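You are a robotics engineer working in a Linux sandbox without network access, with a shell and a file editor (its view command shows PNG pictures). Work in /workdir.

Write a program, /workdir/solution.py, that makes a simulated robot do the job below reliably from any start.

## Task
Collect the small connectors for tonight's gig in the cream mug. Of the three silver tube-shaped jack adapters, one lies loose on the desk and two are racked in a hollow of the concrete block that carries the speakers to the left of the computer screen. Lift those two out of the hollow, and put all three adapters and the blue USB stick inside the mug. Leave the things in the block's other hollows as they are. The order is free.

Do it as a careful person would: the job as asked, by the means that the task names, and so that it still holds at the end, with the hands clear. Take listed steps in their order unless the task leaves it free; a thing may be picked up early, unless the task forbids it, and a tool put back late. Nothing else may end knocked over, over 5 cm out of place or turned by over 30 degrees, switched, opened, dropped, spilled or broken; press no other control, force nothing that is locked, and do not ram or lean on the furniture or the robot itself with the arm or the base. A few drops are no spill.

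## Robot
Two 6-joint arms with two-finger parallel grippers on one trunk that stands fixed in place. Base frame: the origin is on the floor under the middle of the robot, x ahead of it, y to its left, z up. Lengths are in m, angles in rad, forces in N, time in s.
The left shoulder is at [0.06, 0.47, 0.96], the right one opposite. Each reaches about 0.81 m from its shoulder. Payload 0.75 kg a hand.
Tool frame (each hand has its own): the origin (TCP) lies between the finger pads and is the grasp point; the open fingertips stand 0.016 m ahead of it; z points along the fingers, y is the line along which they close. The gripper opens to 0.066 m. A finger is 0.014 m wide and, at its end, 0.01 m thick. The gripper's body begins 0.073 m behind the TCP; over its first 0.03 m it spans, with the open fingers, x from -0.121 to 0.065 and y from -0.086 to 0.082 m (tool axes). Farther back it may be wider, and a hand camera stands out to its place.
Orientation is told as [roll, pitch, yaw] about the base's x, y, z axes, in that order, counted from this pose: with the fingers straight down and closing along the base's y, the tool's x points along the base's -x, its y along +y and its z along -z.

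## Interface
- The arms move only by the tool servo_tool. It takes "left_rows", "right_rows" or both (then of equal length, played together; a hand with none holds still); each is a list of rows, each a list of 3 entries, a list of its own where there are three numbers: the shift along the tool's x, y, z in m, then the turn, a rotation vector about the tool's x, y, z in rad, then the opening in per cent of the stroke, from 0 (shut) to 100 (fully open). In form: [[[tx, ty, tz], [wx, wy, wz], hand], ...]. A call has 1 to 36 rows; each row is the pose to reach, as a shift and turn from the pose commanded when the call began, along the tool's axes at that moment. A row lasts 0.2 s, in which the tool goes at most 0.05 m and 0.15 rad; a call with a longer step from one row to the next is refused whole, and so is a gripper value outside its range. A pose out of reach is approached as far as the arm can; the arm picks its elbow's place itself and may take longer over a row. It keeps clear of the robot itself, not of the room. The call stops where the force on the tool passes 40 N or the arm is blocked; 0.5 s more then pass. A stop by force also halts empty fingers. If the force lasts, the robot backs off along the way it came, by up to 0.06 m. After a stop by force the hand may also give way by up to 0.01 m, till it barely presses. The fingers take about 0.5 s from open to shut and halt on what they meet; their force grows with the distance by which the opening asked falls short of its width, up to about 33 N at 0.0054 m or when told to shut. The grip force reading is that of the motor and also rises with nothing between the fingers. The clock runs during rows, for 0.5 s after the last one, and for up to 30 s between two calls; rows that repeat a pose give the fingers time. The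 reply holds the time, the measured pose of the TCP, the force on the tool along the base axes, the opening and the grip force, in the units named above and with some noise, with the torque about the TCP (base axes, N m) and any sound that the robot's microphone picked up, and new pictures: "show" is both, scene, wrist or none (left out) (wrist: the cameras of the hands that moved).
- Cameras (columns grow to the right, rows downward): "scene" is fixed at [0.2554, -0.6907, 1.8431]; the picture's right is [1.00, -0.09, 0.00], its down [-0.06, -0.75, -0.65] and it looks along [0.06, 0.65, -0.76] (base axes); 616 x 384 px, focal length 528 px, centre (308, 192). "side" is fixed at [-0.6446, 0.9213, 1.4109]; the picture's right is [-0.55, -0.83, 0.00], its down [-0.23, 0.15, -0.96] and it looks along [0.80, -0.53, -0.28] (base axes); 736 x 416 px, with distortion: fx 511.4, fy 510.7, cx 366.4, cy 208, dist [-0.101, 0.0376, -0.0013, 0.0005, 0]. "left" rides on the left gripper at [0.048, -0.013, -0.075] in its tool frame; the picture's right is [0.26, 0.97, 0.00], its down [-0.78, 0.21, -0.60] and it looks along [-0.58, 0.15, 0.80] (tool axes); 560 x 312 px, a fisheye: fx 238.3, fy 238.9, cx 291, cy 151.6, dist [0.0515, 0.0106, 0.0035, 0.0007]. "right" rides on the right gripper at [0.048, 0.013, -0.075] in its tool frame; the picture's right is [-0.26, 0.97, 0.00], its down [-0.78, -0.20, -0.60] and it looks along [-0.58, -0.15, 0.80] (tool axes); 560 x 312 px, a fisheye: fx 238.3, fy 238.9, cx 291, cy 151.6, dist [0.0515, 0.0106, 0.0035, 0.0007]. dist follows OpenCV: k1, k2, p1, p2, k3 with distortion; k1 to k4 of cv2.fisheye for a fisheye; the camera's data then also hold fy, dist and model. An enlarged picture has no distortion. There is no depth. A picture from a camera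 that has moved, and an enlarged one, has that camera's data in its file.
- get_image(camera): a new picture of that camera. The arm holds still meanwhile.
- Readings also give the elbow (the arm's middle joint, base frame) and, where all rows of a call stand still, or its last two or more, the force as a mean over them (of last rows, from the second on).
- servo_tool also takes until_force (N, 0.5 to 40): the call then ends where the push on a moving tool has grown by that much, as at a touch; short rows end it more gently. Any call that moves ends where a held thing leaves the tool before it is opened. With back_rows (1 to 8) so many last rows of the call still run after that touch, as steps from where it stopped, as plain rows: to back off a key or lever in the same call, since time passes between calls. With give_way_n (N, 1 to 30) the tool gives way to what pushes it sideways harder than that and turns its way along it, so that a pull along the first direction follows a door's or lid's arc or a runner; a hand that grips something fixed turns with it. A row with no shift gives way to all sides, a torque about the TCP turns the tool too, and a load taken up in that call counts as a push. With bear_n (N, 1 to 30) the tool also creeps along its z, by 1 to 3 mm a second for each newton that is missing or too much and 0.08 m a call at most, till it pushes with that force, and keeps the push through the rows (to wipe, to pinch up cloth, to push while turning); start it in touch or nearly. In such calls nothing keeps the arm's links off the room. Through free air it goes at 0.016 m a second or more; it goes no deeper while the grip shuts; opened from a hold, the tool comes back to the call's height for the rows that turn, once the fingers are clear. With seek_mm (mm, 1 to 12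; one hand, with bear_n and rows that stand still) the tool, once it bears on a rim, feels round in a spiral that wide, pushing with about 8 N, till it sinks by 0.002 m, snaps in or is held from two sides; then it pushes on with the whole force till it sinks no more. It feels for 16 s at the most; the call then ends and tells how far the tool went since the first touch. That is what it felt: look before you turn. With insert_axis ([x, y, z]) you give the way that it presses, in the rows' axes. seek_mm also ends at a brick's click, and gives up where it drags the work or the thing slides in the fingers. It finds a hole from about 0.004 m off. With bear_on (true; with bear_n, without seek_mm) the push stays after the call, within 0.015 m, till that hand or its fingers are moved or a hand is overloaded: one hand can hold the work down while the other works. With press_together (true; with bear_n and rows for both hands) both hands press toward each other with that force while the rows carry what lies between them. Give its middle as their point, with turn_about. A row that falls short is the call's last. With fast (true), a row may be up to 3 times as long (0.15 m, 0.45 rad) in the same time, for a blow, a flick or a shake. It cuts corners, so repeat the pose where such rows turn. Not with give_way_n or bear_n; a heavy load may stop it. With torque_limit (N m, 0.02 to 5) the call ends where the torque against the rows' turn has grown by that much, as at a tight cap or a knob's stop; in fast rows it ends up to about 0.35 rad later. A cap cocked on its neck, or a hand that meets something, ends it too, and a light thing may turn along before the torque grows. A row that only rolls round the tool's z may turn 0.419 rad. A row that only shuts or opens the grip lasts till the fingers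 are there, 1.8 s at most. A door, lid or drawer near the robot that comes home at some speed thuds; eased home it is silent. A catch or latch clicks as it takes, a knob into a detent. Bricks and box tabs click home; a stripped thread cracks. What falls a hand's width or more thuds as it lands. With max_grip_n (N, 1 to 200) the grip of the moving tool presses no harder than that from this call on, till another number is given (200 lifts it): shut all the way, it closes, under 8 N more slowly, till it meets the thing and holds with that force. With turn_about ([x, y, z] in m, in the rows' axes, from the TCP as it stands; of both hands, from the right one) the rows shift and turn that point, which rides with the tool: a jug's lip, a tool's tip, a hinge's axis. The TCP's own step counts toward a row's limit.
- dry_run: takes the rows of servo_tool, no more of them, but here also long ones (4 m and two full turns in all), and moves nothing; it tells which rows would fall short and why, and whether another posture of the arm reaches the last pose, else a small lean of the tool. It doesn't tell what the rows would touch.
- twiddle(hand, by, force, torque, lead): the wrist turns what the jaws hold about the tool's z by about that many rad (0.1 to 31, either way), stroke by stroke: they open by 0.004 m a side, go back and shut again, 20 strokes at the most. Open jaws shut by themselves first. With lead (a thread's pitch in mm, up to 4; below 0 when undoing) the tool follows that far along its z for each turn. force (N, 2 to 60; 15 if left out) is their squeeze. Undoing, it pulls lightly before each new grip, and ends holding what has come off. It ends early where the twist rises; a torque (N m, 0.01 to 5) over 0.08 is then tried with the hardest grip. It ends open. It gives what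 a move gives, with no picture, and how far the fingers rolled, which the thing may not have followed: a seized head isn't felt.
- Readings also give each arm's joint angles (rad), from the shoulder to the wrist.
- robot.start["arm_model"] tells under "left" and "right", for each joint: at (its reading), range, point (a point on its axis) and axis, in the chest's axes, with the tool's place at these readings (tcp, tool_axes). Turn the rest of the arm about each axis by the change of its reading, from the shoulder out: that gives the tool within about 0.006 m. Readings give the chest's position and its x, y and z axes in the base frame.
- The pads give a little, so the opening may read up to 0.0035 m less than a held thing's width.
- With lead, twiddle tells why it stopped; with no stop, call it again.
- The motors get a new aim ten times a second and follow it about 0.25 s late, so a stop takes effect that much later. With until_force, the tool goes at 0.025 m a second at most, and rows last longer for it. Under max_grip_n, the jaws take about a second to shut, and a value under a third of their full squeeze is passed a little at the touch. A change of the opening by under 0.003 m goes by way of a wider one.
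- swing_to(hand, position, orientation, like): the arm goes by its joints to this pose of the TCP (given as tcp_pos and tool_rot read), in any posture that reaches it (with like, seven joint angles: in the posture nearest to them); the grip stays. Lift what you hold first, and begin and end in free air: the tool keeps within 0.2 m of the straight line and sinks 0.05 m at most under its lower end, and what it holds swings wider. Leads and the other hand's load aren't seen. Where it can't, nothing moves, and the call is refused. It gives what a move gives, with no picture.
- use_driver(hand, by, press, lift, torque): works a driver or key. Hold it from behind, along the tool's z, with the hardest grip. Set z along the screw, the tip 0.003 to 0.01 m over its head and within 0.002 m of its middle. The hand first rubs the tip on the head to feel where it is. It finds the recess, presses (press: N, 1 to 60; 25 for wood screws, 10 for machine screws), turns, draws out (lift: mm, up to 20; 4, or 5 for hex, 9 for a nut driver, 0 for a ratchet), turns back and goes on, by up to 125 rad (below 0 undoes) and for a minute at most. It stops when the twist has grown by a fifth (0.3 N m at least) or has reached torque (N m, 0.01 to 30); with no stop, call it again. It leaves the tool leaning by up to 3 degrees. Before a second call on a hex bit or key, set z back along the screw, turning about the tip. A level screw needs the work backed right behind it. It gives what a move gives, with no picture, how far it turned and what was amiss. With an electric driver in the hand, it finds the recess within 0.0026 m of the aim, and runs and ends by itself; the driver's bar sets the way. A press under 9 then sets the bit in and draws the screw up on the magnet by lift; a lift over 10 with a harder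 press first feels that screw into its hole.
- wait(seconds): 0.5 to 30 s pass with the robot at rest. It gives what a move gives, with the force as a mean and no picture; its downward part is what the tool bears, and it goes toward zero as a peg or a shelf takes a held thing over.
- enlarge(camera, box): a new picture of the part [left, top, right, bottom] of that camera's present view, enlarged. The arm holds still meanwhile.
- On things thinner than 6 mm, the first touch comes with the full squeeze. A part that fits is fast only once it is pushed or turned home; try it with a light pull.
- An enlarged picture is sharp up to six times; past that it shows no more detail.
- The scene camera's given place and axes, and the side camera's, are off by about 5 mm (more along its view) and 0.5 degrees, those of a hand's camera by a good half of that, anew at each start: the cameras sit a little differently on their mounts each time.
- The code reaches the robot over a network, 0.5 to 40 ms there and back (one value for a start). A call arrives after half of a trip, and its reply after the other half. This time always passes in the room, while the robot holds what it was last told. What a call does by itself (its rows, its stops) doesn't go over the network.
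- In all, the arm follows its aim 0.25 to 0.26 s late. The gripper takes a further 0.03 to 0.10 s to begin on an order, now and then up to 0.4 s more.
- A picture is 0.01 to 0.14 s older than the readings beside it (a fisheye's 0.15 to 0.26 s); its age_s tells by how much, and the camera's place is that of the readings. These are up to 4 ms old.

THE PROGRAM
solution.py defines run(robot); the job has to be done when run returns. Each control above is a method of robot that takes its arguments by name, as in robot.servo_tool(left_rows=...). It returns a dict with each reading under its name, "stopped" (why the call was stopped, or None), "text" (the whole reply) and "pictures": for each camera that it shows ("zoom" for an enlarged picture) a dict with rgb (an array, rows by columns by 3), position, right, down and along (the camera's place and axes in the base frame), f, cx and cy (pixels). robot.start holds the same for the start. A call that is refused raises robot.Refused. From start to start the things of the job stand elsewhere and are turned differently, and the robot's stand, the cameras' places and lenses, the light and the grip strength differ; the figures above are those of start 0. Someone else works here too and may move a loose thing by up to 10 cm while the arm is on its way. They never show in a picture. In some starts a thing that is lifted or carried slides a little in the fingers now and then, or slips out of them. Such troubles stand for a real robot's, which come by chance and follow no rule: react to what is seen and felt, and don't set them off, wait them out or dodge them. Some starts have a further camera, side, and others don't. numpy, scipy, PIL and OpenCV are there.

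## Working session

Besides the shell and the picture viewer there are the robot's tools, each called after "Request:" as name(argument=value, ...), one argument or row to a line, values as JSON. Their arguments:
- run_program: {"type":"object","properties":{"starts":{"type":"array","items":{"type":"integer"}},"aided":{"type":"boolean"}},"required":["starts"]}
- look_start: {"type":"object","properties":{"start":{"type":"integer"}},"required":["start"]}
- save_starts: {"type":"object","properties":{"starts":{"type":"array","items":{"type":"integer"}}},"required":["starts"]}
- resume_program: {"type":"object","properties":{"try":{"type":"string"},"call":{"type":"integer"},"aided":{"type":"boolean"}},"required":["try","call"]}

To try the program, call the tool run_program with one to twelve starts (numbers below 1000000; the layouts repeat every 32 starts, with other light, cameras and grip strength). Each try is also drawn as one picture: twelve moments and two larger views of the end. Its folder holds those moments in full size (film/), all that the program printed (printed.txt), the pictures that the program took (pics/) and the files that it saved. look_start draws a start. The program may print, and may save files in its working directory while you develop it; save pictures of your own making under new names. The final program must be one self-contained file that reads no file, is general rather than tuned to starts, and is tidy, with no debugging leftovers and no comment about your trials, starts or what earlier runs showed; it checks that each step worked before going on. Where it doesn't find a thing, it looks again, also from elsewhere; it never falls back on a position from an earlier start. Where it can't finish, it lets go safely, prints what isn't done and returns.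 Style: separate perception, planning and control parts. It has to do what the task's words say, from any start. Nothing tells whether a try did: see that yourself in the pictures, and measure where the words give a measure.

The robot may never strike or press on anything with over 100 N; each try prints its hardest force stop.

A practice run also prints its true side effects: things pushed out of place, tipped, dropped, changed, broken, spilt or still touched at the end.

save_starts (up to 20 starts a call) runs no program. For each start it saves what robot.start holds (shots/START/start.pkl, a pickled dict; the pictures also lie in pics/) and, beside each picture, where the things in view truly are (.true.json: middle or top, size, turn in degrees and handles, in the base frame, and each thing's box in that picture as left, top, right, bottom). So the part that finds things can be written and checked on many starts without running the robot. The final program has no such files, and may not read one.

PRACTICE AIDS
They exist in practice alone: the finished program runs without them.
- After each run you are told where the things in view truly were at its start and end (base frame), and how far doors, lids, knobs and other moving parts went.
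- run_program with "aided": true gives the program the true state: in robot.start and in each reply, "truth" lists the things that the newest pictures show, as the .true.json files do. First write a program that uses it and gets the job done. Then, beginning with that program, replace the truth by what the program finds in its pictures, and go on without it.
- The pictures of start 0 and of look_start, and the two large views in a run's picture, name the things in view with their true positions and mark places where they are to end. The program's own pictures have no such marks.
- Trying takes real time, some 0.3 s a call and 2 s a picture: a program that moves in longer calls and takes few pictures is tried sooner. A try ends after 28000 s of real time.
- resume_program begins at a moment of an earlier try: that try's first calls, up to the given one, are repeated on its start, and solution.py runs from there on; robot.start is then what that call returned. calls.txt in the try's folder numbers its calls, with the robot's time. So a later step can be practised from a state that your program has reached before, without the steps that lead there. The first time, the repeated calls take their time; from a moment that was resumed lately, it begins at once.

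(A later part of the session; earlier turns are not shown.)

Request:
run_program(
  starts=[131,134,139],
  aided=true,
)

```text
start 131: the program ran to its end; ended at 649 s after 448 calls; force stops 0; side effects: none; picture: runs/035_start131/film.png
truly, at the start (base frame, m): jack adapter middle [0.642, 0.283, 1.0], turned -58.0 degrees; mug middle [0.461, -0.057, 0.847], turned 33.0 degrees; jack adapter middle [0.664, 0.25, 1.0], turned -60.0 degrees; jack adapter middle [0.474, 0.13, 0.806], turned -90.0 degrees; usb stick middle [0.546, 0.07, 0.804], turned -90.0 degrees; ctrl key middle [0.44, -0.289, 0.807], slid to -0.0 (shut 0.0, open 0.002); fn key middle [0.439, -0.313, 0.807], slid to -0.0 (shut 0.0, open 0.002); shift key middle [0.458, -0.299, 0.809], slid to -0.0 (shut 0.0, open 0.002); alt key middle [0.439, -0.336, 0.807], slid to -0.0 (shut 0.0, open 0.002); caps key middle [0.476, -0.295, 0.81], slid to -0.0 (shut 0.0, open 0.002); z key middle [0.457, -0.329, 0.809], slid to -0.0 (shut 0.0, open 0.002); a key middle [0.475, -0.321, 0.81], slid to -0.0 (shut 0.0, open 0.002); x key middle [0.456, -0.348, 0.809], slid to -0.0 (shut 0.0, open 0.002); tab key middle [0.494, -0.293, 0.812], slid to -0.0 (shut 0.0, open 0.002); s key middle [0.475, -0.339, 0.81], slid to -0.0 (shut 0.0, open 0.002); q key middle [0.493, -0.316, 0.812], slid to -0.0 (shut 0.0, open 0.002)
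truly, at the end (base frame, m): jack adapter middle [0.442, -0.065, 0.816], turned 16.0 degrees; mug middle [0.461, -0.057, 0.847], turned 33.0 degrees; jack adapter middle [0.439, -0.075, 0.812], turned -97.0 degrees; jack adapter middle [0.474, 0.13, 0.806], turned -90.0 degrees; usb stick middle [0.546, 0.07, 0.804], turned -90.0 degrees; recorder power button middle [0.556, 0.314, 0.875], slid to -0.0 (shut 0.0, open 0.002); recorder new button middle [0.56, 0.296, 0.875], slid to -0.0 (shut 0.0, open 0.002); recorder check button middle [0.564, 0.278, 0.875], slid to -0.0 (shut 0.0, open 0.002); recorder play button middle [0.568, 0.26, 0.875], slid to -0.0 (shut 0.0, open 0.002); recorder record button middle [0.572, 0.242, 0.875], slid to -0.0 (shut 0.0, open 0.002); portable recorder middle [0.588, 0.283, 0.848], turned -78.0 degrees; pocket tuner middle [0.711, 0.176, 1.013], turned -59.0 degrees; left key middle [0.433, -0.561, 0.807], slid to -0.0 (shut 0.0, open 0.002); down key middle [0.432, -0.58, 0.807], slid to -0.0 (shut 0.0, open 0.002); ctrl key middle [0.433, -0.529, 0.807], slid to -0.0 (shut 0.0, open 0.002); right key middle [0.432, -0.599, 0.807], slid to -0.0 (shut 0.0, open 0.002)
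truly, parts that move: ctrl key slides from 0 (shut) to 2 (open) mm: -0 at the start, -0 to -0 on the way, -0 at the end; fn key slides from 0 (shut) to 2 (open) mm: -0 at the start, -0 to -0 on the way, -0 at the end; shift key slides from 0 (shut) to 2 (open) mm: -0 at the start, -0 to -0 on the way, -0 at the end; alt key slides from 0 (shut) to 2 (open) mm: -0 at the start, -0 to -0 on the way, -0 at the end; caps key slides from 0 (shut) to 2 (open) mm: -0 at the start, -0 to -0 on the way, -0 at the end; z key slides from 0 (shut) to 2 (open) mm: -0 at the start, -0 to -0 on the way, -0 at the end; a key slides from 0 (shut) to 2 (open) mm: -0 at the start, -0 to -0 on the way, -0 at the end; x key slides from 0 (shut) to 2 (open) mm: -0 at the start, -0 to -0 on the way, -0 at the end
Setback: the jack adapter has slipped out of the fingers
Setback: lab
A jack adapter is in the mug.
Setback: lab
A jack adapter is in the mug.
Setback: the mug is not where it was
Setback: the mug is not where it was
Setback: the mug is not where it was
Setback: the mug is not where it was
Setback: the mug is not where it was
Setback: the mug is not where it was
Setback: the mug is not where it was
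Setback: the mug is not where it was
Setback: the mug is not where it was
Setback: the mug is not where it was
Setback: the mug is not where it was
Setback: the mug is not where it was
Setback: the mug is not where it was
Setback: the mug is not where it was
Setback: the mug is not where it was
Setback: the mug is not where it was
Setback: the mug is not where it was
Setback: the mug is not where it was
Setback: the mug is not where it was
Setback: the mug is not where it was
Setback: the mug is not where it was
Setback: the mug is not where it was
Setback: the mug is not where it was
Setback: the mug is not where it was
Setback: the mug is not where it was
Setback: the mug is not where it was
Setback: the mug is not where it was
Setback: the mug is not where it was
Setback: the mug is not where it was
Setback: the mug is not where it was
Not seen to go into the mug: 1 x jack adapter, 1 x USB stick
calls 448 pics 158 cpu 91

start 134: the program ran to its end; ended at 777 s after 429 calls; force stops 0; side effects: none; picture: runs/035_start134/film.png
truly, at the start (base frame, m): jack adapter middle [0.692, 0.283, 1.0], turned -58.0 degrees; mug middle [0.488, -0.03, 0.847], turned 132.0 degrees; jack adapter middle [0.714, 0.25, 1.0], turned -60.0 degrees; jack adapter middle [0.524, 0.13, 0.806], turned -90.0 degrees; usb stick middle [0.596, 0.07, 0.804], turned -90.0 degrees; ctrl key middle [0.49, -0.289, 0.807], slid to -0.0 (shut 0.0, open 0.002); fn key middle [0.489, -0.313, 0.807], slid to -0.0 (shut 0.0, open 0.002); shift key middle [0.508, -0.299, 0.809], slid to -0.0 (shut 0.0, open 0.002); alt key middle [0.489, -0.336, 0.807], slid to -0.0 (shut 0.0, open 0.002); caps key middle [0.526, -0.295, 0.81], slid to -0.0 (shut 0.0, open 0.002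); z key middle [0.507, -0.329, 0.809], slid to -0.0 (shut 0.0, open 0.002); a key middle [0.525, -0.321, 0.81], slid to -0.0 (shut 0.0, open 0.002); piano b 2 key middle [0.441, -0.19, 0.73], turned to -0.0 degrees (shut 0.0, open 3.0); piano a 2 key middle [0.442, -0.167, 0.73], turned to -0.0 degrees (shut 0.0, open 3.0); tab key middle [0.544, -0.293, 0.812], slid to -0.0 (shut 0.0, open 0.002); x key middle [0.506, -0.348, 0.809], slid to -0.0 (shut 0.0, open 0.002)
truly, at the end (base frame, m): jack adapter middle [0.493, -0.037, 0.812], turned 64.0 degrees; mug middle [0.488, -0.03, 0.847], turned 132.0 degrees; jack adapter middle [0.513, -0.032, 0.813], turned -133.0 degrees; jack adapter middle [0.523, -0.058, 0.831], turned 111.0 degrees; usb stick middle [0.499, -0.037, 0.821], turned -123.0 degrees; recorder power button middle [0.606, 0.314, 0.875], slid to -0.0 (shut 0.0, open 0.002); recorder new button middle [0.61, 0.296, 0.875], slid to -0.0 (shut 0.0, open 0.002); recorder check button middle [0.614, 0.278, 0.875], slid to -0.0 (shut 0.0, open 0.002); recorder play button middle [0.618, 0.26, 0.875], slid to -0.0 (shut 0.0, open 0.002); recorder record button middle [0.622, 0.242, 0.875], slid to -0.0 (shut 0.0, open 0.002); portable recorder middle [0.638, 0.283, 0.848], turned -78.0 degrees; pocket tuner middle [0.761, 0.176, 1.013], turned -59.0 degrees; left key middle [0.483, -0.561, 0.807], slid to -0.0 (shut 0.0, open 0.002); down key middle [0.482, -0.58, 0.807], slid to -0.0 (shut 0.0, open 0.002); ctrl key middle [0.484, -0.529, 0.807], slid to -0.0 (shut 0.0, open 0.002); right key middle [0.482, -0.599, 0.807], slid to -0.0 (shut 0.0, open 0.002)
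truly, parts that move: ctrl key slides from 0 (shut) to 2 (open) mm: -0 at the start, -0 to -0 on the way, -0 at the end; fn key slides from 0 (shut) to 2 (open) mm: -0 at the start, -0 to -0 on the way, -0 at the end; shift key slides from 0 (shut) to 2 (open) mm: -0 at the start, -0 to -0 on the way, -0 at the end; alt key slides from 0 (shut) to 2 (open) mm: -0 at the start, -0 to -0 on the way, -0 at the end; caps key slides from 0 (shut) to 2 (open) mm: -0 at the start, -0 to -0 on the way, -0 at the end; z key slides from 0 (shut) to 2 (open) mm: -0 at the start, -0 to -0 on the way, -0 at the end; a key slides from 0 (shut) to 2 (open) mm: -0 at the start, -0 to -0 on the way, -0 at the end; piano b 2 key turns from 0 (shut) to 3 (open) degrees: -0 at the start, -0 to -0 on the way, -0 at the end
Setback: the mug was not found
Setback: the mug was not found
Setback: the mug was not found
Setback: the mug was not found
Setback: lab
A jack adapter is in the mug.
Setback: lab
A jack adapter is in the mug.
A jack adapter is in the mug.
Setback: the USB stick has slipped out of the fingers
Setback: the USB stick has slipped out of the fingers
Setback: the USB stick is not where it was
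A USB stick is in the mug.
All four connectors are in the mug.
calls 429 pics 115 cpu 117

start 139: the program ran to its end; ended at 523 s after 288 calls; force stops 0; side effects: none; picture: runs/035_start139/film.png
truly, at the start (base frame, m): jack adapter middle [0.592, 0.283, 1.0], turned -58.0 degrees; mug middle [0.386, -0.009, 0.847], turned 15.0 degrees; jack adapter middle [0.614, 0.25, 1.0], turned -60.0 degrees; jack adapter middle [0.424, 0.13, 0.806], turned -90.0 degrees; usb stick middle [0.496, 0.07, 0.804], turned -90.0 degrees; floor lamp switch middle [0.535, 0.93, 0.991], turned to 24.0 degrees (shut 0.0, open 24.0); ctrl key middle [0.39, -0.289, 0.807], slid to -0.0 (shut 0.0, open 0.002); shift key middle [0.408, -0.299, 0.809], slid to -0.0 (shut 0.0, open 0.002); fn key middle [0.389, -0.313, 0.807], slid to -0.0 (shut 0.0, open 0.002); caps key middle [0.426, -0.295, 0.81], slid to -0.0 (shut 0.0, open 0.002); interface mute button middle [0.524, -0.165, 0.836], slid to -0.0 (shut 0.0, open 0.002); tab key middle [0.444, -0.293, 0.812], slid to -0.0 (shut 0.0, open 0.002); interface link button middle [0.525, -0.129, 0.836], slid to -0.0 (shut 0.0, open 0.002); interface level dial middle [0.538, -0.231, 0.846], turned to 130.0 degrees (shut 0.0, open 270.0); tick key middle [0.462, -0.289, 0.814], slid to -0.0 (shut 0.0, open 0.002); a key middle [0.425, -0.321, 0.81], slid to -0.0 (shut 0.0, open 0.002)
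truly, at the end (base frame, m): jack adapter middle [0.419, -0.075, 0.817], turned -35.0 degrees; mug middle [0.421, -0.07, 0.847], turned 12.0 degrees; jack adapter middle [0.409, -0.071, 0.812], turned -105.0 degrees; jack adapter middle [0.406, -0.077, 0.817], turned -38.0 degrees; usb stick middle [0.408, -0.077, 0.827], turned -130.0 degrees; recorder check button middle [0.514, 0.278, 0.875], slid to -0.0 (shut 0.0, open 0.002); recorder new button middle [0.51, 0.296, 0.875], slid to -0.0 (shut 0.0, open 0.002); recorder play button middle [0.518, 0.26, 0.875], slid to -0.0 (shut 0.0, open 0.002); recorder power button middle [0.506, 0.314, 0.875], slid to -0.0 (shut 0.0, open 0.002); recorder record button middle [0.522, 0.242, 0.875], slid to -0.0 (shut 0.0, open 0.002); portable recorder middle [0.538, 0.283, 0.848], turned -78.0 degrees; pocket tuner middle [0.661, 0.176, 1.013], turned -59.0 degrees; left key middle [0.383, -0.561, 0.807], slid to -0.0 (shut 0.0, open 0.002); ctrl key middle [0.383, -0.529, 0.807], slid to -0.0 (shut 0.0, open 0.002); down key middle [0.382, -0.58, 0.807], slid to -0.0 (shut 0.0, open 0.002); right key middle [0.382, -0.599, 0.807], slid to -0.0 (shut 0.0, open 0.002)
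truly, parts that move: floor lamp switch turns from 0 (shut) to 24 (open) degrees: 24 at the start, 24 to 24 on the way, 24 at the end; ctrl key slides from 0 (shut) to 2 (open) mm: -0 at the start, -0 to -0 on the way, -0 at the end; shift key slides from 0 (shut) to 2 (open) mm: -0 at the start, -0 to -0 on the way, -0 at the end; fn key slides from 0 (shut) to 2 (open) mm: -0 at the start, -0 to -0 on the way, -0 at the end; caps key slides from 0 (shut) to 2 (open) mm: -0 at the start, -0 to -0 on the way, -0 at the end; interface mute button slides from 0 (shut) to 2 (open) mm: -0 at the start, -0 to -0 on the way, -0 at the end; tab key slides from 0 (shut) to 2 (open) mm: -0 at the start, -0 to -0 on the way, -0 at the end; interface link button slides from 0 (shut) to 2 (open) mm: -0 at the start, -0 to -0 on the way, -0 at the end
Setback: lab
A jack adapter is in the mug.
Setback: the jack adapter has slipped out of the fingers
Setback: lab
A jack adapter is in the mug.
Setback: the mug is not where it was
A jack adapter is in the mug.
Setback: the USB stick has slipped out of the fingers
A USB stick is in the mug.
Setback: the mug is not where it was
All four connectors are in the mug.
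calls 288 pics 81 cpu 89
```

```bash
cd /workdir && wc src/*.py && cat mk.sh
```

```text
  303  1598 12295 src/10_geometry.py
  171  1041  8817 src/20_camera.py
   92   531  4672 src/25_block.py
  179  1244  9784 src/30_desk.py
  370  2184 17051 src/40_planning.py
  203   998  9332 src/50_control.py
  401  1777 18671 src/60_job.py
 1719  9373 80622 total
#!/bin/sh
# mk.sh [dev files...]: build solution.py
cd /workdir; cat src/*.py "$@" > solution.py; python3 -c "import solution" && rm -rf __pycache__
```

```bash
cd /workdir && cat src/60_job.py
```

```text
# =============================================================================
# The job
# =============================================================================

PARKED = pose((0.2, -0.55, 1.15), FINGERS_DOWN)
CALIBRATION_POSES = [pose((0.3, 0.55, 1.1), pointing(heading * DEG, dip * DEG))
                     for heading, dip in ((55, 28), (75, 40), (30, 60))]
SURVEY_POSES = [pose(position, pointing(heading * DEG, 25 * DEG)) for position, heading in
                (((0.33, 0.25, 1.08), 10), ((0.33, 0.45, 1.08), 15), ((0.3, 0.1, 1.1), 25), ((0.33, 0.65, 1.1), 10))]
DESK_SPOTS = (      # in the workplace's frame: ahead, left, and the side to look from
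    (-0.15, -0.19, 0), (-0.17, -0.03, 0), (-0.06, -0.13, 0.5), (-0.18, -0.33, 0), (-0.06, -0.28, -0.5),
    (-0.15, -0.19, 0.9), (-0.15, -0.19, -0.9))
HOLLOW_VIEWPOINTS = ((-0.06, 0.038, 0.03), (-0.06, -0.033, 0.03), (-0.055, 0.0, 0.02))
HOOK_STROKES = (    # aside, lower
    (0, 0), (0, 0.0015), (0.003, 0.0015), (-0.003, 0.0015), (0, 0.003), (0.005, 0.003), (-0.005, 0.003))
SIGHT_DEPTH = 0.038     # with the fingers deeper in, the camera is too close to the block
MOST_TRIES = 5


class Job:
    def __init__(self, robot):
        self.robot = robot
        self.arm = Arm(robot, "left")
        self.eyes = Eyes(robot, self.arm)
        self.room = None
        self.mug_known = False
        self.way_out = None
        self.wanted = {ADAPTER: 3, STICK: 1}
        self.strokes = list(HOOK_STROKES)

    # --- the order of work ---------------------------------------------------

    def run(self):
        preparations = self.park_other_arm, self.calibrate, self.locate_block, self.locate_mug
        if all(self.persist(step) for step in preparations):
            self.collect()
        if self.arm.held:
            self.persist(self.put_down)
        self.persist(self.stand_clear)
        missing = [f"{count} x {shape.name}" for shape, count in self.wanted.items() if count]
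        print("Not seen to go into the mug: " + ", ".join(missing) if missing else "All four connectors are in the mug.")

    def collect(self):
        """Empty the hollow and the desk; go round again for what has gone astray."""
        sources = [self.fetch_racked] + [functools.partial(self.fetch_loose, shape) for shape in self.wanted]
        for _ in range(3):
            for fetch in sources:
                for _ in range(MOST_TRIES):
                    self.persist(fetch)
                    if not self.arm.held:
                        break
                    self.persist(self.deliver if is_square(self.arm.held.shape, self.arm.opening) else self.put_down)
                    if self.arm.held:
                        return
            if not any(self.wanted.values()):
                return

    def persist(self, step):
        """Try a step until it works, and tell whether it did."""
        for _ in range(MOST_TRIES):
            try:
                step()
                return True
            except (Setback, self.robot.Refused) as setback:
                print(f"Setback: {setback}")
                with contextlib.suppress(Setback, self.robot.Refused):
                    self.back_out()
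        return False

    def back_out(self):
        if self.way_out:
            self.way_out()
            self.way_out = None

    def go(self, target):
        self.back_out()
        self.arm.travel(target, self.room)

    def grip(self, connector, frame=np.eye(4)):
        """Shut the fingers on a connector whose pose is given in that frame."""
        before = self.arm.opening
        if not self.arm.feels_something():
            self.arm.set_opening(before)
            raise Setback(f"the fingers did not get the {connector.shape.name}")
        self.arm.held = as_held(connector, inverse(frame) @ self.arm.tool, self.arm.opening)

    # --- getting ready, and ending -------------------------------------------

    def park_other_arm(self):
        Arm(self.robot, "right").travel(PARKED)

    def calibrate(self):
        for tool in CALIBRATION_POSES:
            self.arm.travel(tool)
            self.arm.set_opening(STROKE)
            self.eyes.mount = np.eye(4)
            round_tips = lattice((-0.015, 0.015), (-0.04, 0.04), (0, -0.015))
            views = [self.eyes.look(), self.eyes.look_closely(place(self.arm.tool, TIP + round_tips))]
            self.arm.set_opening(0.022)
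            views.append(self.eyes.look_closely(place(self.arm.tool, TIP + 0.6 * round_tips)))
            self.eyes.mount, merit = find_mount(views)
            if merit > 0.55:
                return
        raise Setback("the camera does not make out the fingers")

    def locate_block(self):
        for tool in SURVEY_POSES:
            self.arm.travel(tool)
            self.arm.set_opening(STROKE)
            block, merit = find_block(self.eyes.look())
            if merit > 0.6:
                self.room = Room(block)
                return
        raise Setback("the concrete block was not found")

    def put_down(self):
        """Lay what the hand holds on a free part of the desk."""
        self.back_out()
        if self.arm.held:
            hand = self.arm.hand()
            tool = plan_put_down(self.room, self.arm.tool, hand)
            self.go(stand_off(tool, hand))
            self.way_out = self.rise
            self.arm.move(backed_up_to(tool, hand, self.room.desk + 0.02), 0.1, 0.003)
            self.arm.touch_down(0.06)
            self.arm.release(self.arm.opening + 0.015)

    def stand_clear(self):
        self.go(SURVEY_POSES[0])

    # --- the hollow ----------------------------------------------------------

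    def fetch_racked(self):
        """Take an adapter out of the hollow; if another lies too deep, pull that one forward with it."""
        while self.wanted[ADAPTER]:
            near, deep = [], []
            for face in self.look_into_hollow():
                (near if plan_barrel_grasp(self.room, face) else deep).append(face)
            if not self.arm.held:
                if not near + deep:
                    return
                face = near[0] if near else deep.pop(0)
                if deep and self.strokes and face[0] < -0.75 * HOOK_OVERHANG:
                    grasp = plan_hook_grasp(self.room, face)
                else:
                    grasp = plan_barrel_grasp(self.room, face) or plan_barrel_grasp(self.room, face, 0.003, 0)
                if grasp is None:
                    print("An adapter lies too deep in the hollow for the fingers.")
                    return
                self.take_barrel(face, grasp)
            if not (deep and self.strokes):
                return
            if is_hook(self.arm.held):
                self.pull_forward(deep[0])
            else:
                self.lay_at_edge()

    def sight_block(self):
        block, merit = follow_block(self.eyes.look(), self.room.block)
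        if merit < 0.6:
            raise Setback("the block's hollows were not recognised")
        self.room.block = block

    def steer(self, target, within=0.001):
        """Bring the hand to a pose in the block's frame, by eye."""
        for _ in range(3):
            self.arm.move(self.room.block @ target)
            if place(target, HEEL)[0] > SIGHT_DEPTH:
                return
            self.sight_block()
            if np.linalg.norm(place(self.arm.tool, TIP) - place(self.room.block @ target, TIP)) < within:
                return

    def in_block_frame(self):
        return inverse(self.room.block) @ self.arm.tool

    def draw_back(self, depth=-0.05):
        """Lift the fingers a little and draw them straight back until the heel is at that depth."""
        here = self.in_block_frame()
        way = place(here, HEEL)[0] - depth
        if way > 0:
            self.arm.move(self.room.block @ shifted(here, (-min(way, 0.006), 0, 0.002)), within=0.003)
            self.arm.move(self.room.block @ shifted(here, (-way, 0, 0.005)), within=0.003)

    def leave_hollow(self):
        """Draw the hand out and to the right, so that an adapter is not carried over the recorder's buttons."""
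        here = self.in_block_frame()
        if self.arm.held and place(here, HEEL)[0] > -0.03:
            self.draw_back(WAY_OUT[0, 0])
            height = place(here, HEEL)[2] + 0.005
            self.arm.move(self.room.block @ pose(np.r_[WAY_OUT[0], height], here[:3, :3]) @ pose(-HEEL), within=0.0015)
        else:
            self.draw_back()
        self.arm.move(self.room.block @ hand_at(np.r_[WAY_OUT[1], 0.025], 20 * DEG), 0.2, 0.01)

    def look_into_hollow(self):
        """The faces of the adapters in the hollow, those nearest to the way out first."""
        if self.way_out == self.leave_hollow:
            self.draw_back()
        else:
            self.go(self.room.block @ hand_at((-0.13, 0, 0.05), 25 * DEG))
            self.sight_block()
            self.way_out = self.leave_hollow
        if not self.arm.held:
            self.arm.set_opening(STROKE)
        views = []
        for heel in HOLLOW_VIEWPOINTS:
            self.arm.move(self.room.block @ hand_at(heel, 20 * DEG), 0.1, 0.004)
            self.sight_block()
            views.append(self.eyes.look_closely(place(self.room.block, 1.15 * MOUTHS[0])))
            views[-1].block = self.room.block
        faces = [face for merit, face in find_barrel_faces(views) if merit > 0.42]
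        return sorted(faces, key=lambda face: face[0] + face[1] / 2)

    def enter(self, target, lead, stops):
        """Steer along the hollow to just above a pose, halting with the leading point at these depths."""
        above, depth = raised(target, self.arm.hand()), place(target, lead)[0]
        for stop in stops + [depth]:
            self.steer(shifted(above, (stop - depth) * X), 0.002)

    def take_barrel(self, face, grasp):
        self.arm.set_opening(grasp.opening)
        self.enter(grasp.tool, HEEL, [min(face[0], 0) - 0.012] + [face[0] - 0.008] * int(face[0] > 0.018))
        self.arm.press(self.room.block @ shifted(grasp.tool, -AMPLE_GAP * Z))
        self.grip(Connector(ADAPTER, pose(np.r_[face[:2], AXIS_HEIGHT])), self.room.block)

    def lay_at_edge(self):
        """Lay the held adapter in the mouth with its barrel overhanging, to be taken again from below."""
        down = pose((-HOOK_OVERHANG, 0, AXIS_HEIGHT)) @ inverse(self.arm.held.pose)
        self.arm.move(self.room.block @ shifted(self.in_block_frame(), 0.003 * Z), within=0.002)
        self.steer(shifted(down, 0.003 * Z))
        self.arm.press(self.room.block @ shifted(down, -0.001 * Z))
        self.arm.release(0.022)

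    def pull_forward(self, face):
        """Hook the held adapter's pin behind the barrel with this face, and pull."""
        held = self.arm.held
        stroke = plan_hook_stroke(self.room, held, self.arm.opening, face, *self.strokes.pop(0))
        if stroke is None:
            self.strokes.clear()
            return
        over, down, drawn = stroke
        self.arm.move(self.room.block @ shifted(self.in_block_frame(), 0.006 * Z), within=0.003)
        self.enter(over, held.at(ADAPTER.length), [0.02, face[0] - 0.005])
        self.arm.press(self.room.block @ down)
        self.arm.press(self.room.block @ drawn, 0.025)
        self.arm.move(self.room.block @ shifted(drawn, 0.009 * Z), within=0.002)

    # --- the desk ------------------------------------------------------------

    def desk_views(self, spots):
        """Look at these spots of the desk one after the other: yields the spot and the picture."""
        for ahead, left, side in spots:
            spot = self.room.spot(ahead, left)
            tool = plan_view(self.room, spot, side)
            if tool is not None:
                self.go(tool)
                if not self.arm.held:
                    self.arm.set_opening(STROKE)
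                yield spot, self.eyes.look()

    def search(self, shape):
        """A connector of this shape on the desk, or None. One look will do if none is missing."""
        if not self.mug_known:
            self.locate_mug()
        for spot, view in self.desk_views(DESK_SPOTS if self.wanted[shape] else DESK_SPOTS[:1]):
            self.note_mug(view)
            for merit, guess in find_connectors(view, shape, spot, 0.16, 0.0015, count=4):
                if merit > 0.3 and self.room.on_desk(guess.points()) and self.room.in_sight(view.camera[:3, 3], guess.middle()):
                    zoom = self.eyes.look_closely(guess.middle() + circle(0.06))
                    merit, found = find_connectors(zoom, shape, guess.middle() - shape.height / 2 * Z, 0.012, 0.001)[0]
                    if merit > 0.45:
                        return with_plug(zoom, found) if shape.blue else found
        return None

    def sight_connector(self, view, connector, desk, reach):
        """The connector as this picture shows it, lying on a desk at that level."""
        middle, camera = connector.middle(), view.camera[:3, 3]
        level = desk + connector.shape.height / 2
        around = camera + (middle - camera) * (level - camera[2]) / (middle[2] - camera[2])
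        merit, found = find_again(view, connector.shape, np.r_[around[:2], desk], reach, heading_of(connector.pose[:3, 0]))
        if merit < 0.3:
            raise Setback(f"the {connector.shape.name} is not where it was")
        return found

    def fetch_loose(self, shape):
        connector = None if self.arm.held else self.search(shape)
        if connector is None:
            return
        desk = connector.pose[2, 3] - shape.height / 2
        for _ in range(3):
            grasp = plan_desk_grasp(self.room, connector)
            hand = hand_points(grasp.opening)
            self.go(stand_off(connector.pose @ grasp.tool, hand))
            view = self.eyes.look()
            connector = self.sight_connector(view, connector, desk, 0.035)
            self.note_mug(view)
            if approach_gap(self.room, connector.pose @ grasp.tool, hand) > min(grasp.gap - 0.004, 0.006):
                break
        else:
            raise Setback(f"the hand has no room at the {shape.name}")
        self.arm.set_opening(grasp.opening)
        self.way_out = self.rise
        for height in (0.06, 0.025):
            self.arm.move(backed_up_to(connector.pose @ grasp.tool, hand, desk + height), 0.08, 0.002)
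            connector = self.sight_connector(self.eyes.look(), connector, desk, 0.015)
        level = desk + 0.014
        for tolerance in (0.004, 0.005, 0.007):
            self.arm.move(backed_up_to(connector.pose @ grasp.tool, hand, level), within=0.001)
            desk = self.arm.touch_down(0.05)
            connector = self.sight_connector(self.eyes.look(), connector, desk, 0.012)
            miss = place(inverse(connector.pose), place(self.arm.tool, TIP)) - place(grasp.tool, TIP)
            if np.abs(miss[:2]).max() < tolerance:
                break
            level = desk + 0.005
            self.arm.move(backed_up_to(self.arm.tool, hand, level), within=0.003)
        else:
            raise Setback(f"the fingers did not get round the {shape.name}")
        lean = abs(self.arm.tool[2, 1])
        if lean * grasp.opening > 0.005:    # the lower finger of a leaning hand leaves the desk as it closes
            self.arm.set_opening((grasp.opening + shape.width) / 2)
            self.arm.touch_down(0.03)
        self.arm.press(backed(self.arm.tool, -0.001 - lean * (self.arm.opening - shape.width)))
        self.grip(connector)

    def rise(self):
        """Draw back along the fingers to the height for travel."""
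        self.arm.move(backed_up_to(self.arm.tool, self.arm.hand(), self.room.desk + TRAVEL_HEIGHT), 0.1, 0.005)

    # --- the mug -------------------------------------------------------------

    def locate_mug(self):
        self.room.mug = None
        for spot, view in self.desk_views(DESK_SPOTS):
            mug, merit = find_mug(view, spot, 0.2)
            if merit > 0.4:
                tool = plan_view(self.room, mug[:3, 3] + 0.04 * Z)
                if tool is not None:
                    self.go(tool)
                    view = self.eyes.look()
                    mug, merit = find_mug(view, mug[:3, 3], 0.12)
            if merit > 0.45:
                self.room.mug, self.mug_known = with_handle(view, mug), True
                return
        raise Setback("the mug was not found")

    def note_mug(self, view):
        """Update the mug's place if the picture shows it, and tell whether it does."""
        mug, merit = find_mug(view, self.room.mug[:3, 3], 0.13)
        if merit <= 0.45:
            return False
        shift = mug[:3, 3] - self.room.mug[:3, 3]
        if np.linalg.norm(shift[:2]) > 0.04:
            self.mug_known = False
            raise Setback("the mug is not where it was")
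        self.room.mug = shifted(self.room.mug, shift)
        return True

    def sight_rim(self):
        mug, merit = find_mug(self.eyes.look(), self.room.mug[:3, 3], 0.02, (0,))
        if merit < 0.3:
            raise Setback("the mug's rim was not recognised")
        self.room.mug = pose(mug[:3, 3], self.room.mug[:3, :3])

    def deliver(self):
        """Lower the held connector into the mug and let it go there."""
        self.back_out()
        held = self.arm.held
        if not held:
            return
        if not self.mug_known:
            self.locate_mug()
        opening = max(self.arm.opening, held.shape.width) + RELEASE_PLAY
        hand = np.vstack([hand_points(opening), held.points()])
        entry = plan_release(self.room, hand, held, self.arm.joints)
        self.go(release_way(self.room.mug, entry, hand)[0])
        if not self.note_mug(self.eyes.look()):
            self.mug_known = False
            raise Setback("the mug is not in view")
        self.way_out = self.rise
        self.arm.move(release_way(self.room.mug, entry, hand)[1], 0.08, 0.002)
        self.sight_rim()
        _, over, inside = release_way(self.room.mug, entry, hand)
        self.arm.move(over, within=0.001)
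        self.way_out = functools.partial(self.arm.move, shifted(over, 0.02 * Z), 0.1, 0.005)
        self.arm.move(inside, within=0.002)
        if np.linalg.norm(self.arm.tool[:3, 3] - inside[:3, 3]) > 0.007:
            raise Setback("the hand did not get into the mug")
        self.arm.release(opening)
        self.back_out()
        if self.arm.feels_something():
            self.arm.held = held
            raise Setback(f"the {held.shape.name} is still in the fingers")
        self.wanted[held.shape] = max(self.wanted[held.shape] - 1, 0)
        print(f"A {held.shape.name} is in the mug.")


def run(robot):
    Job(robot).run()
```

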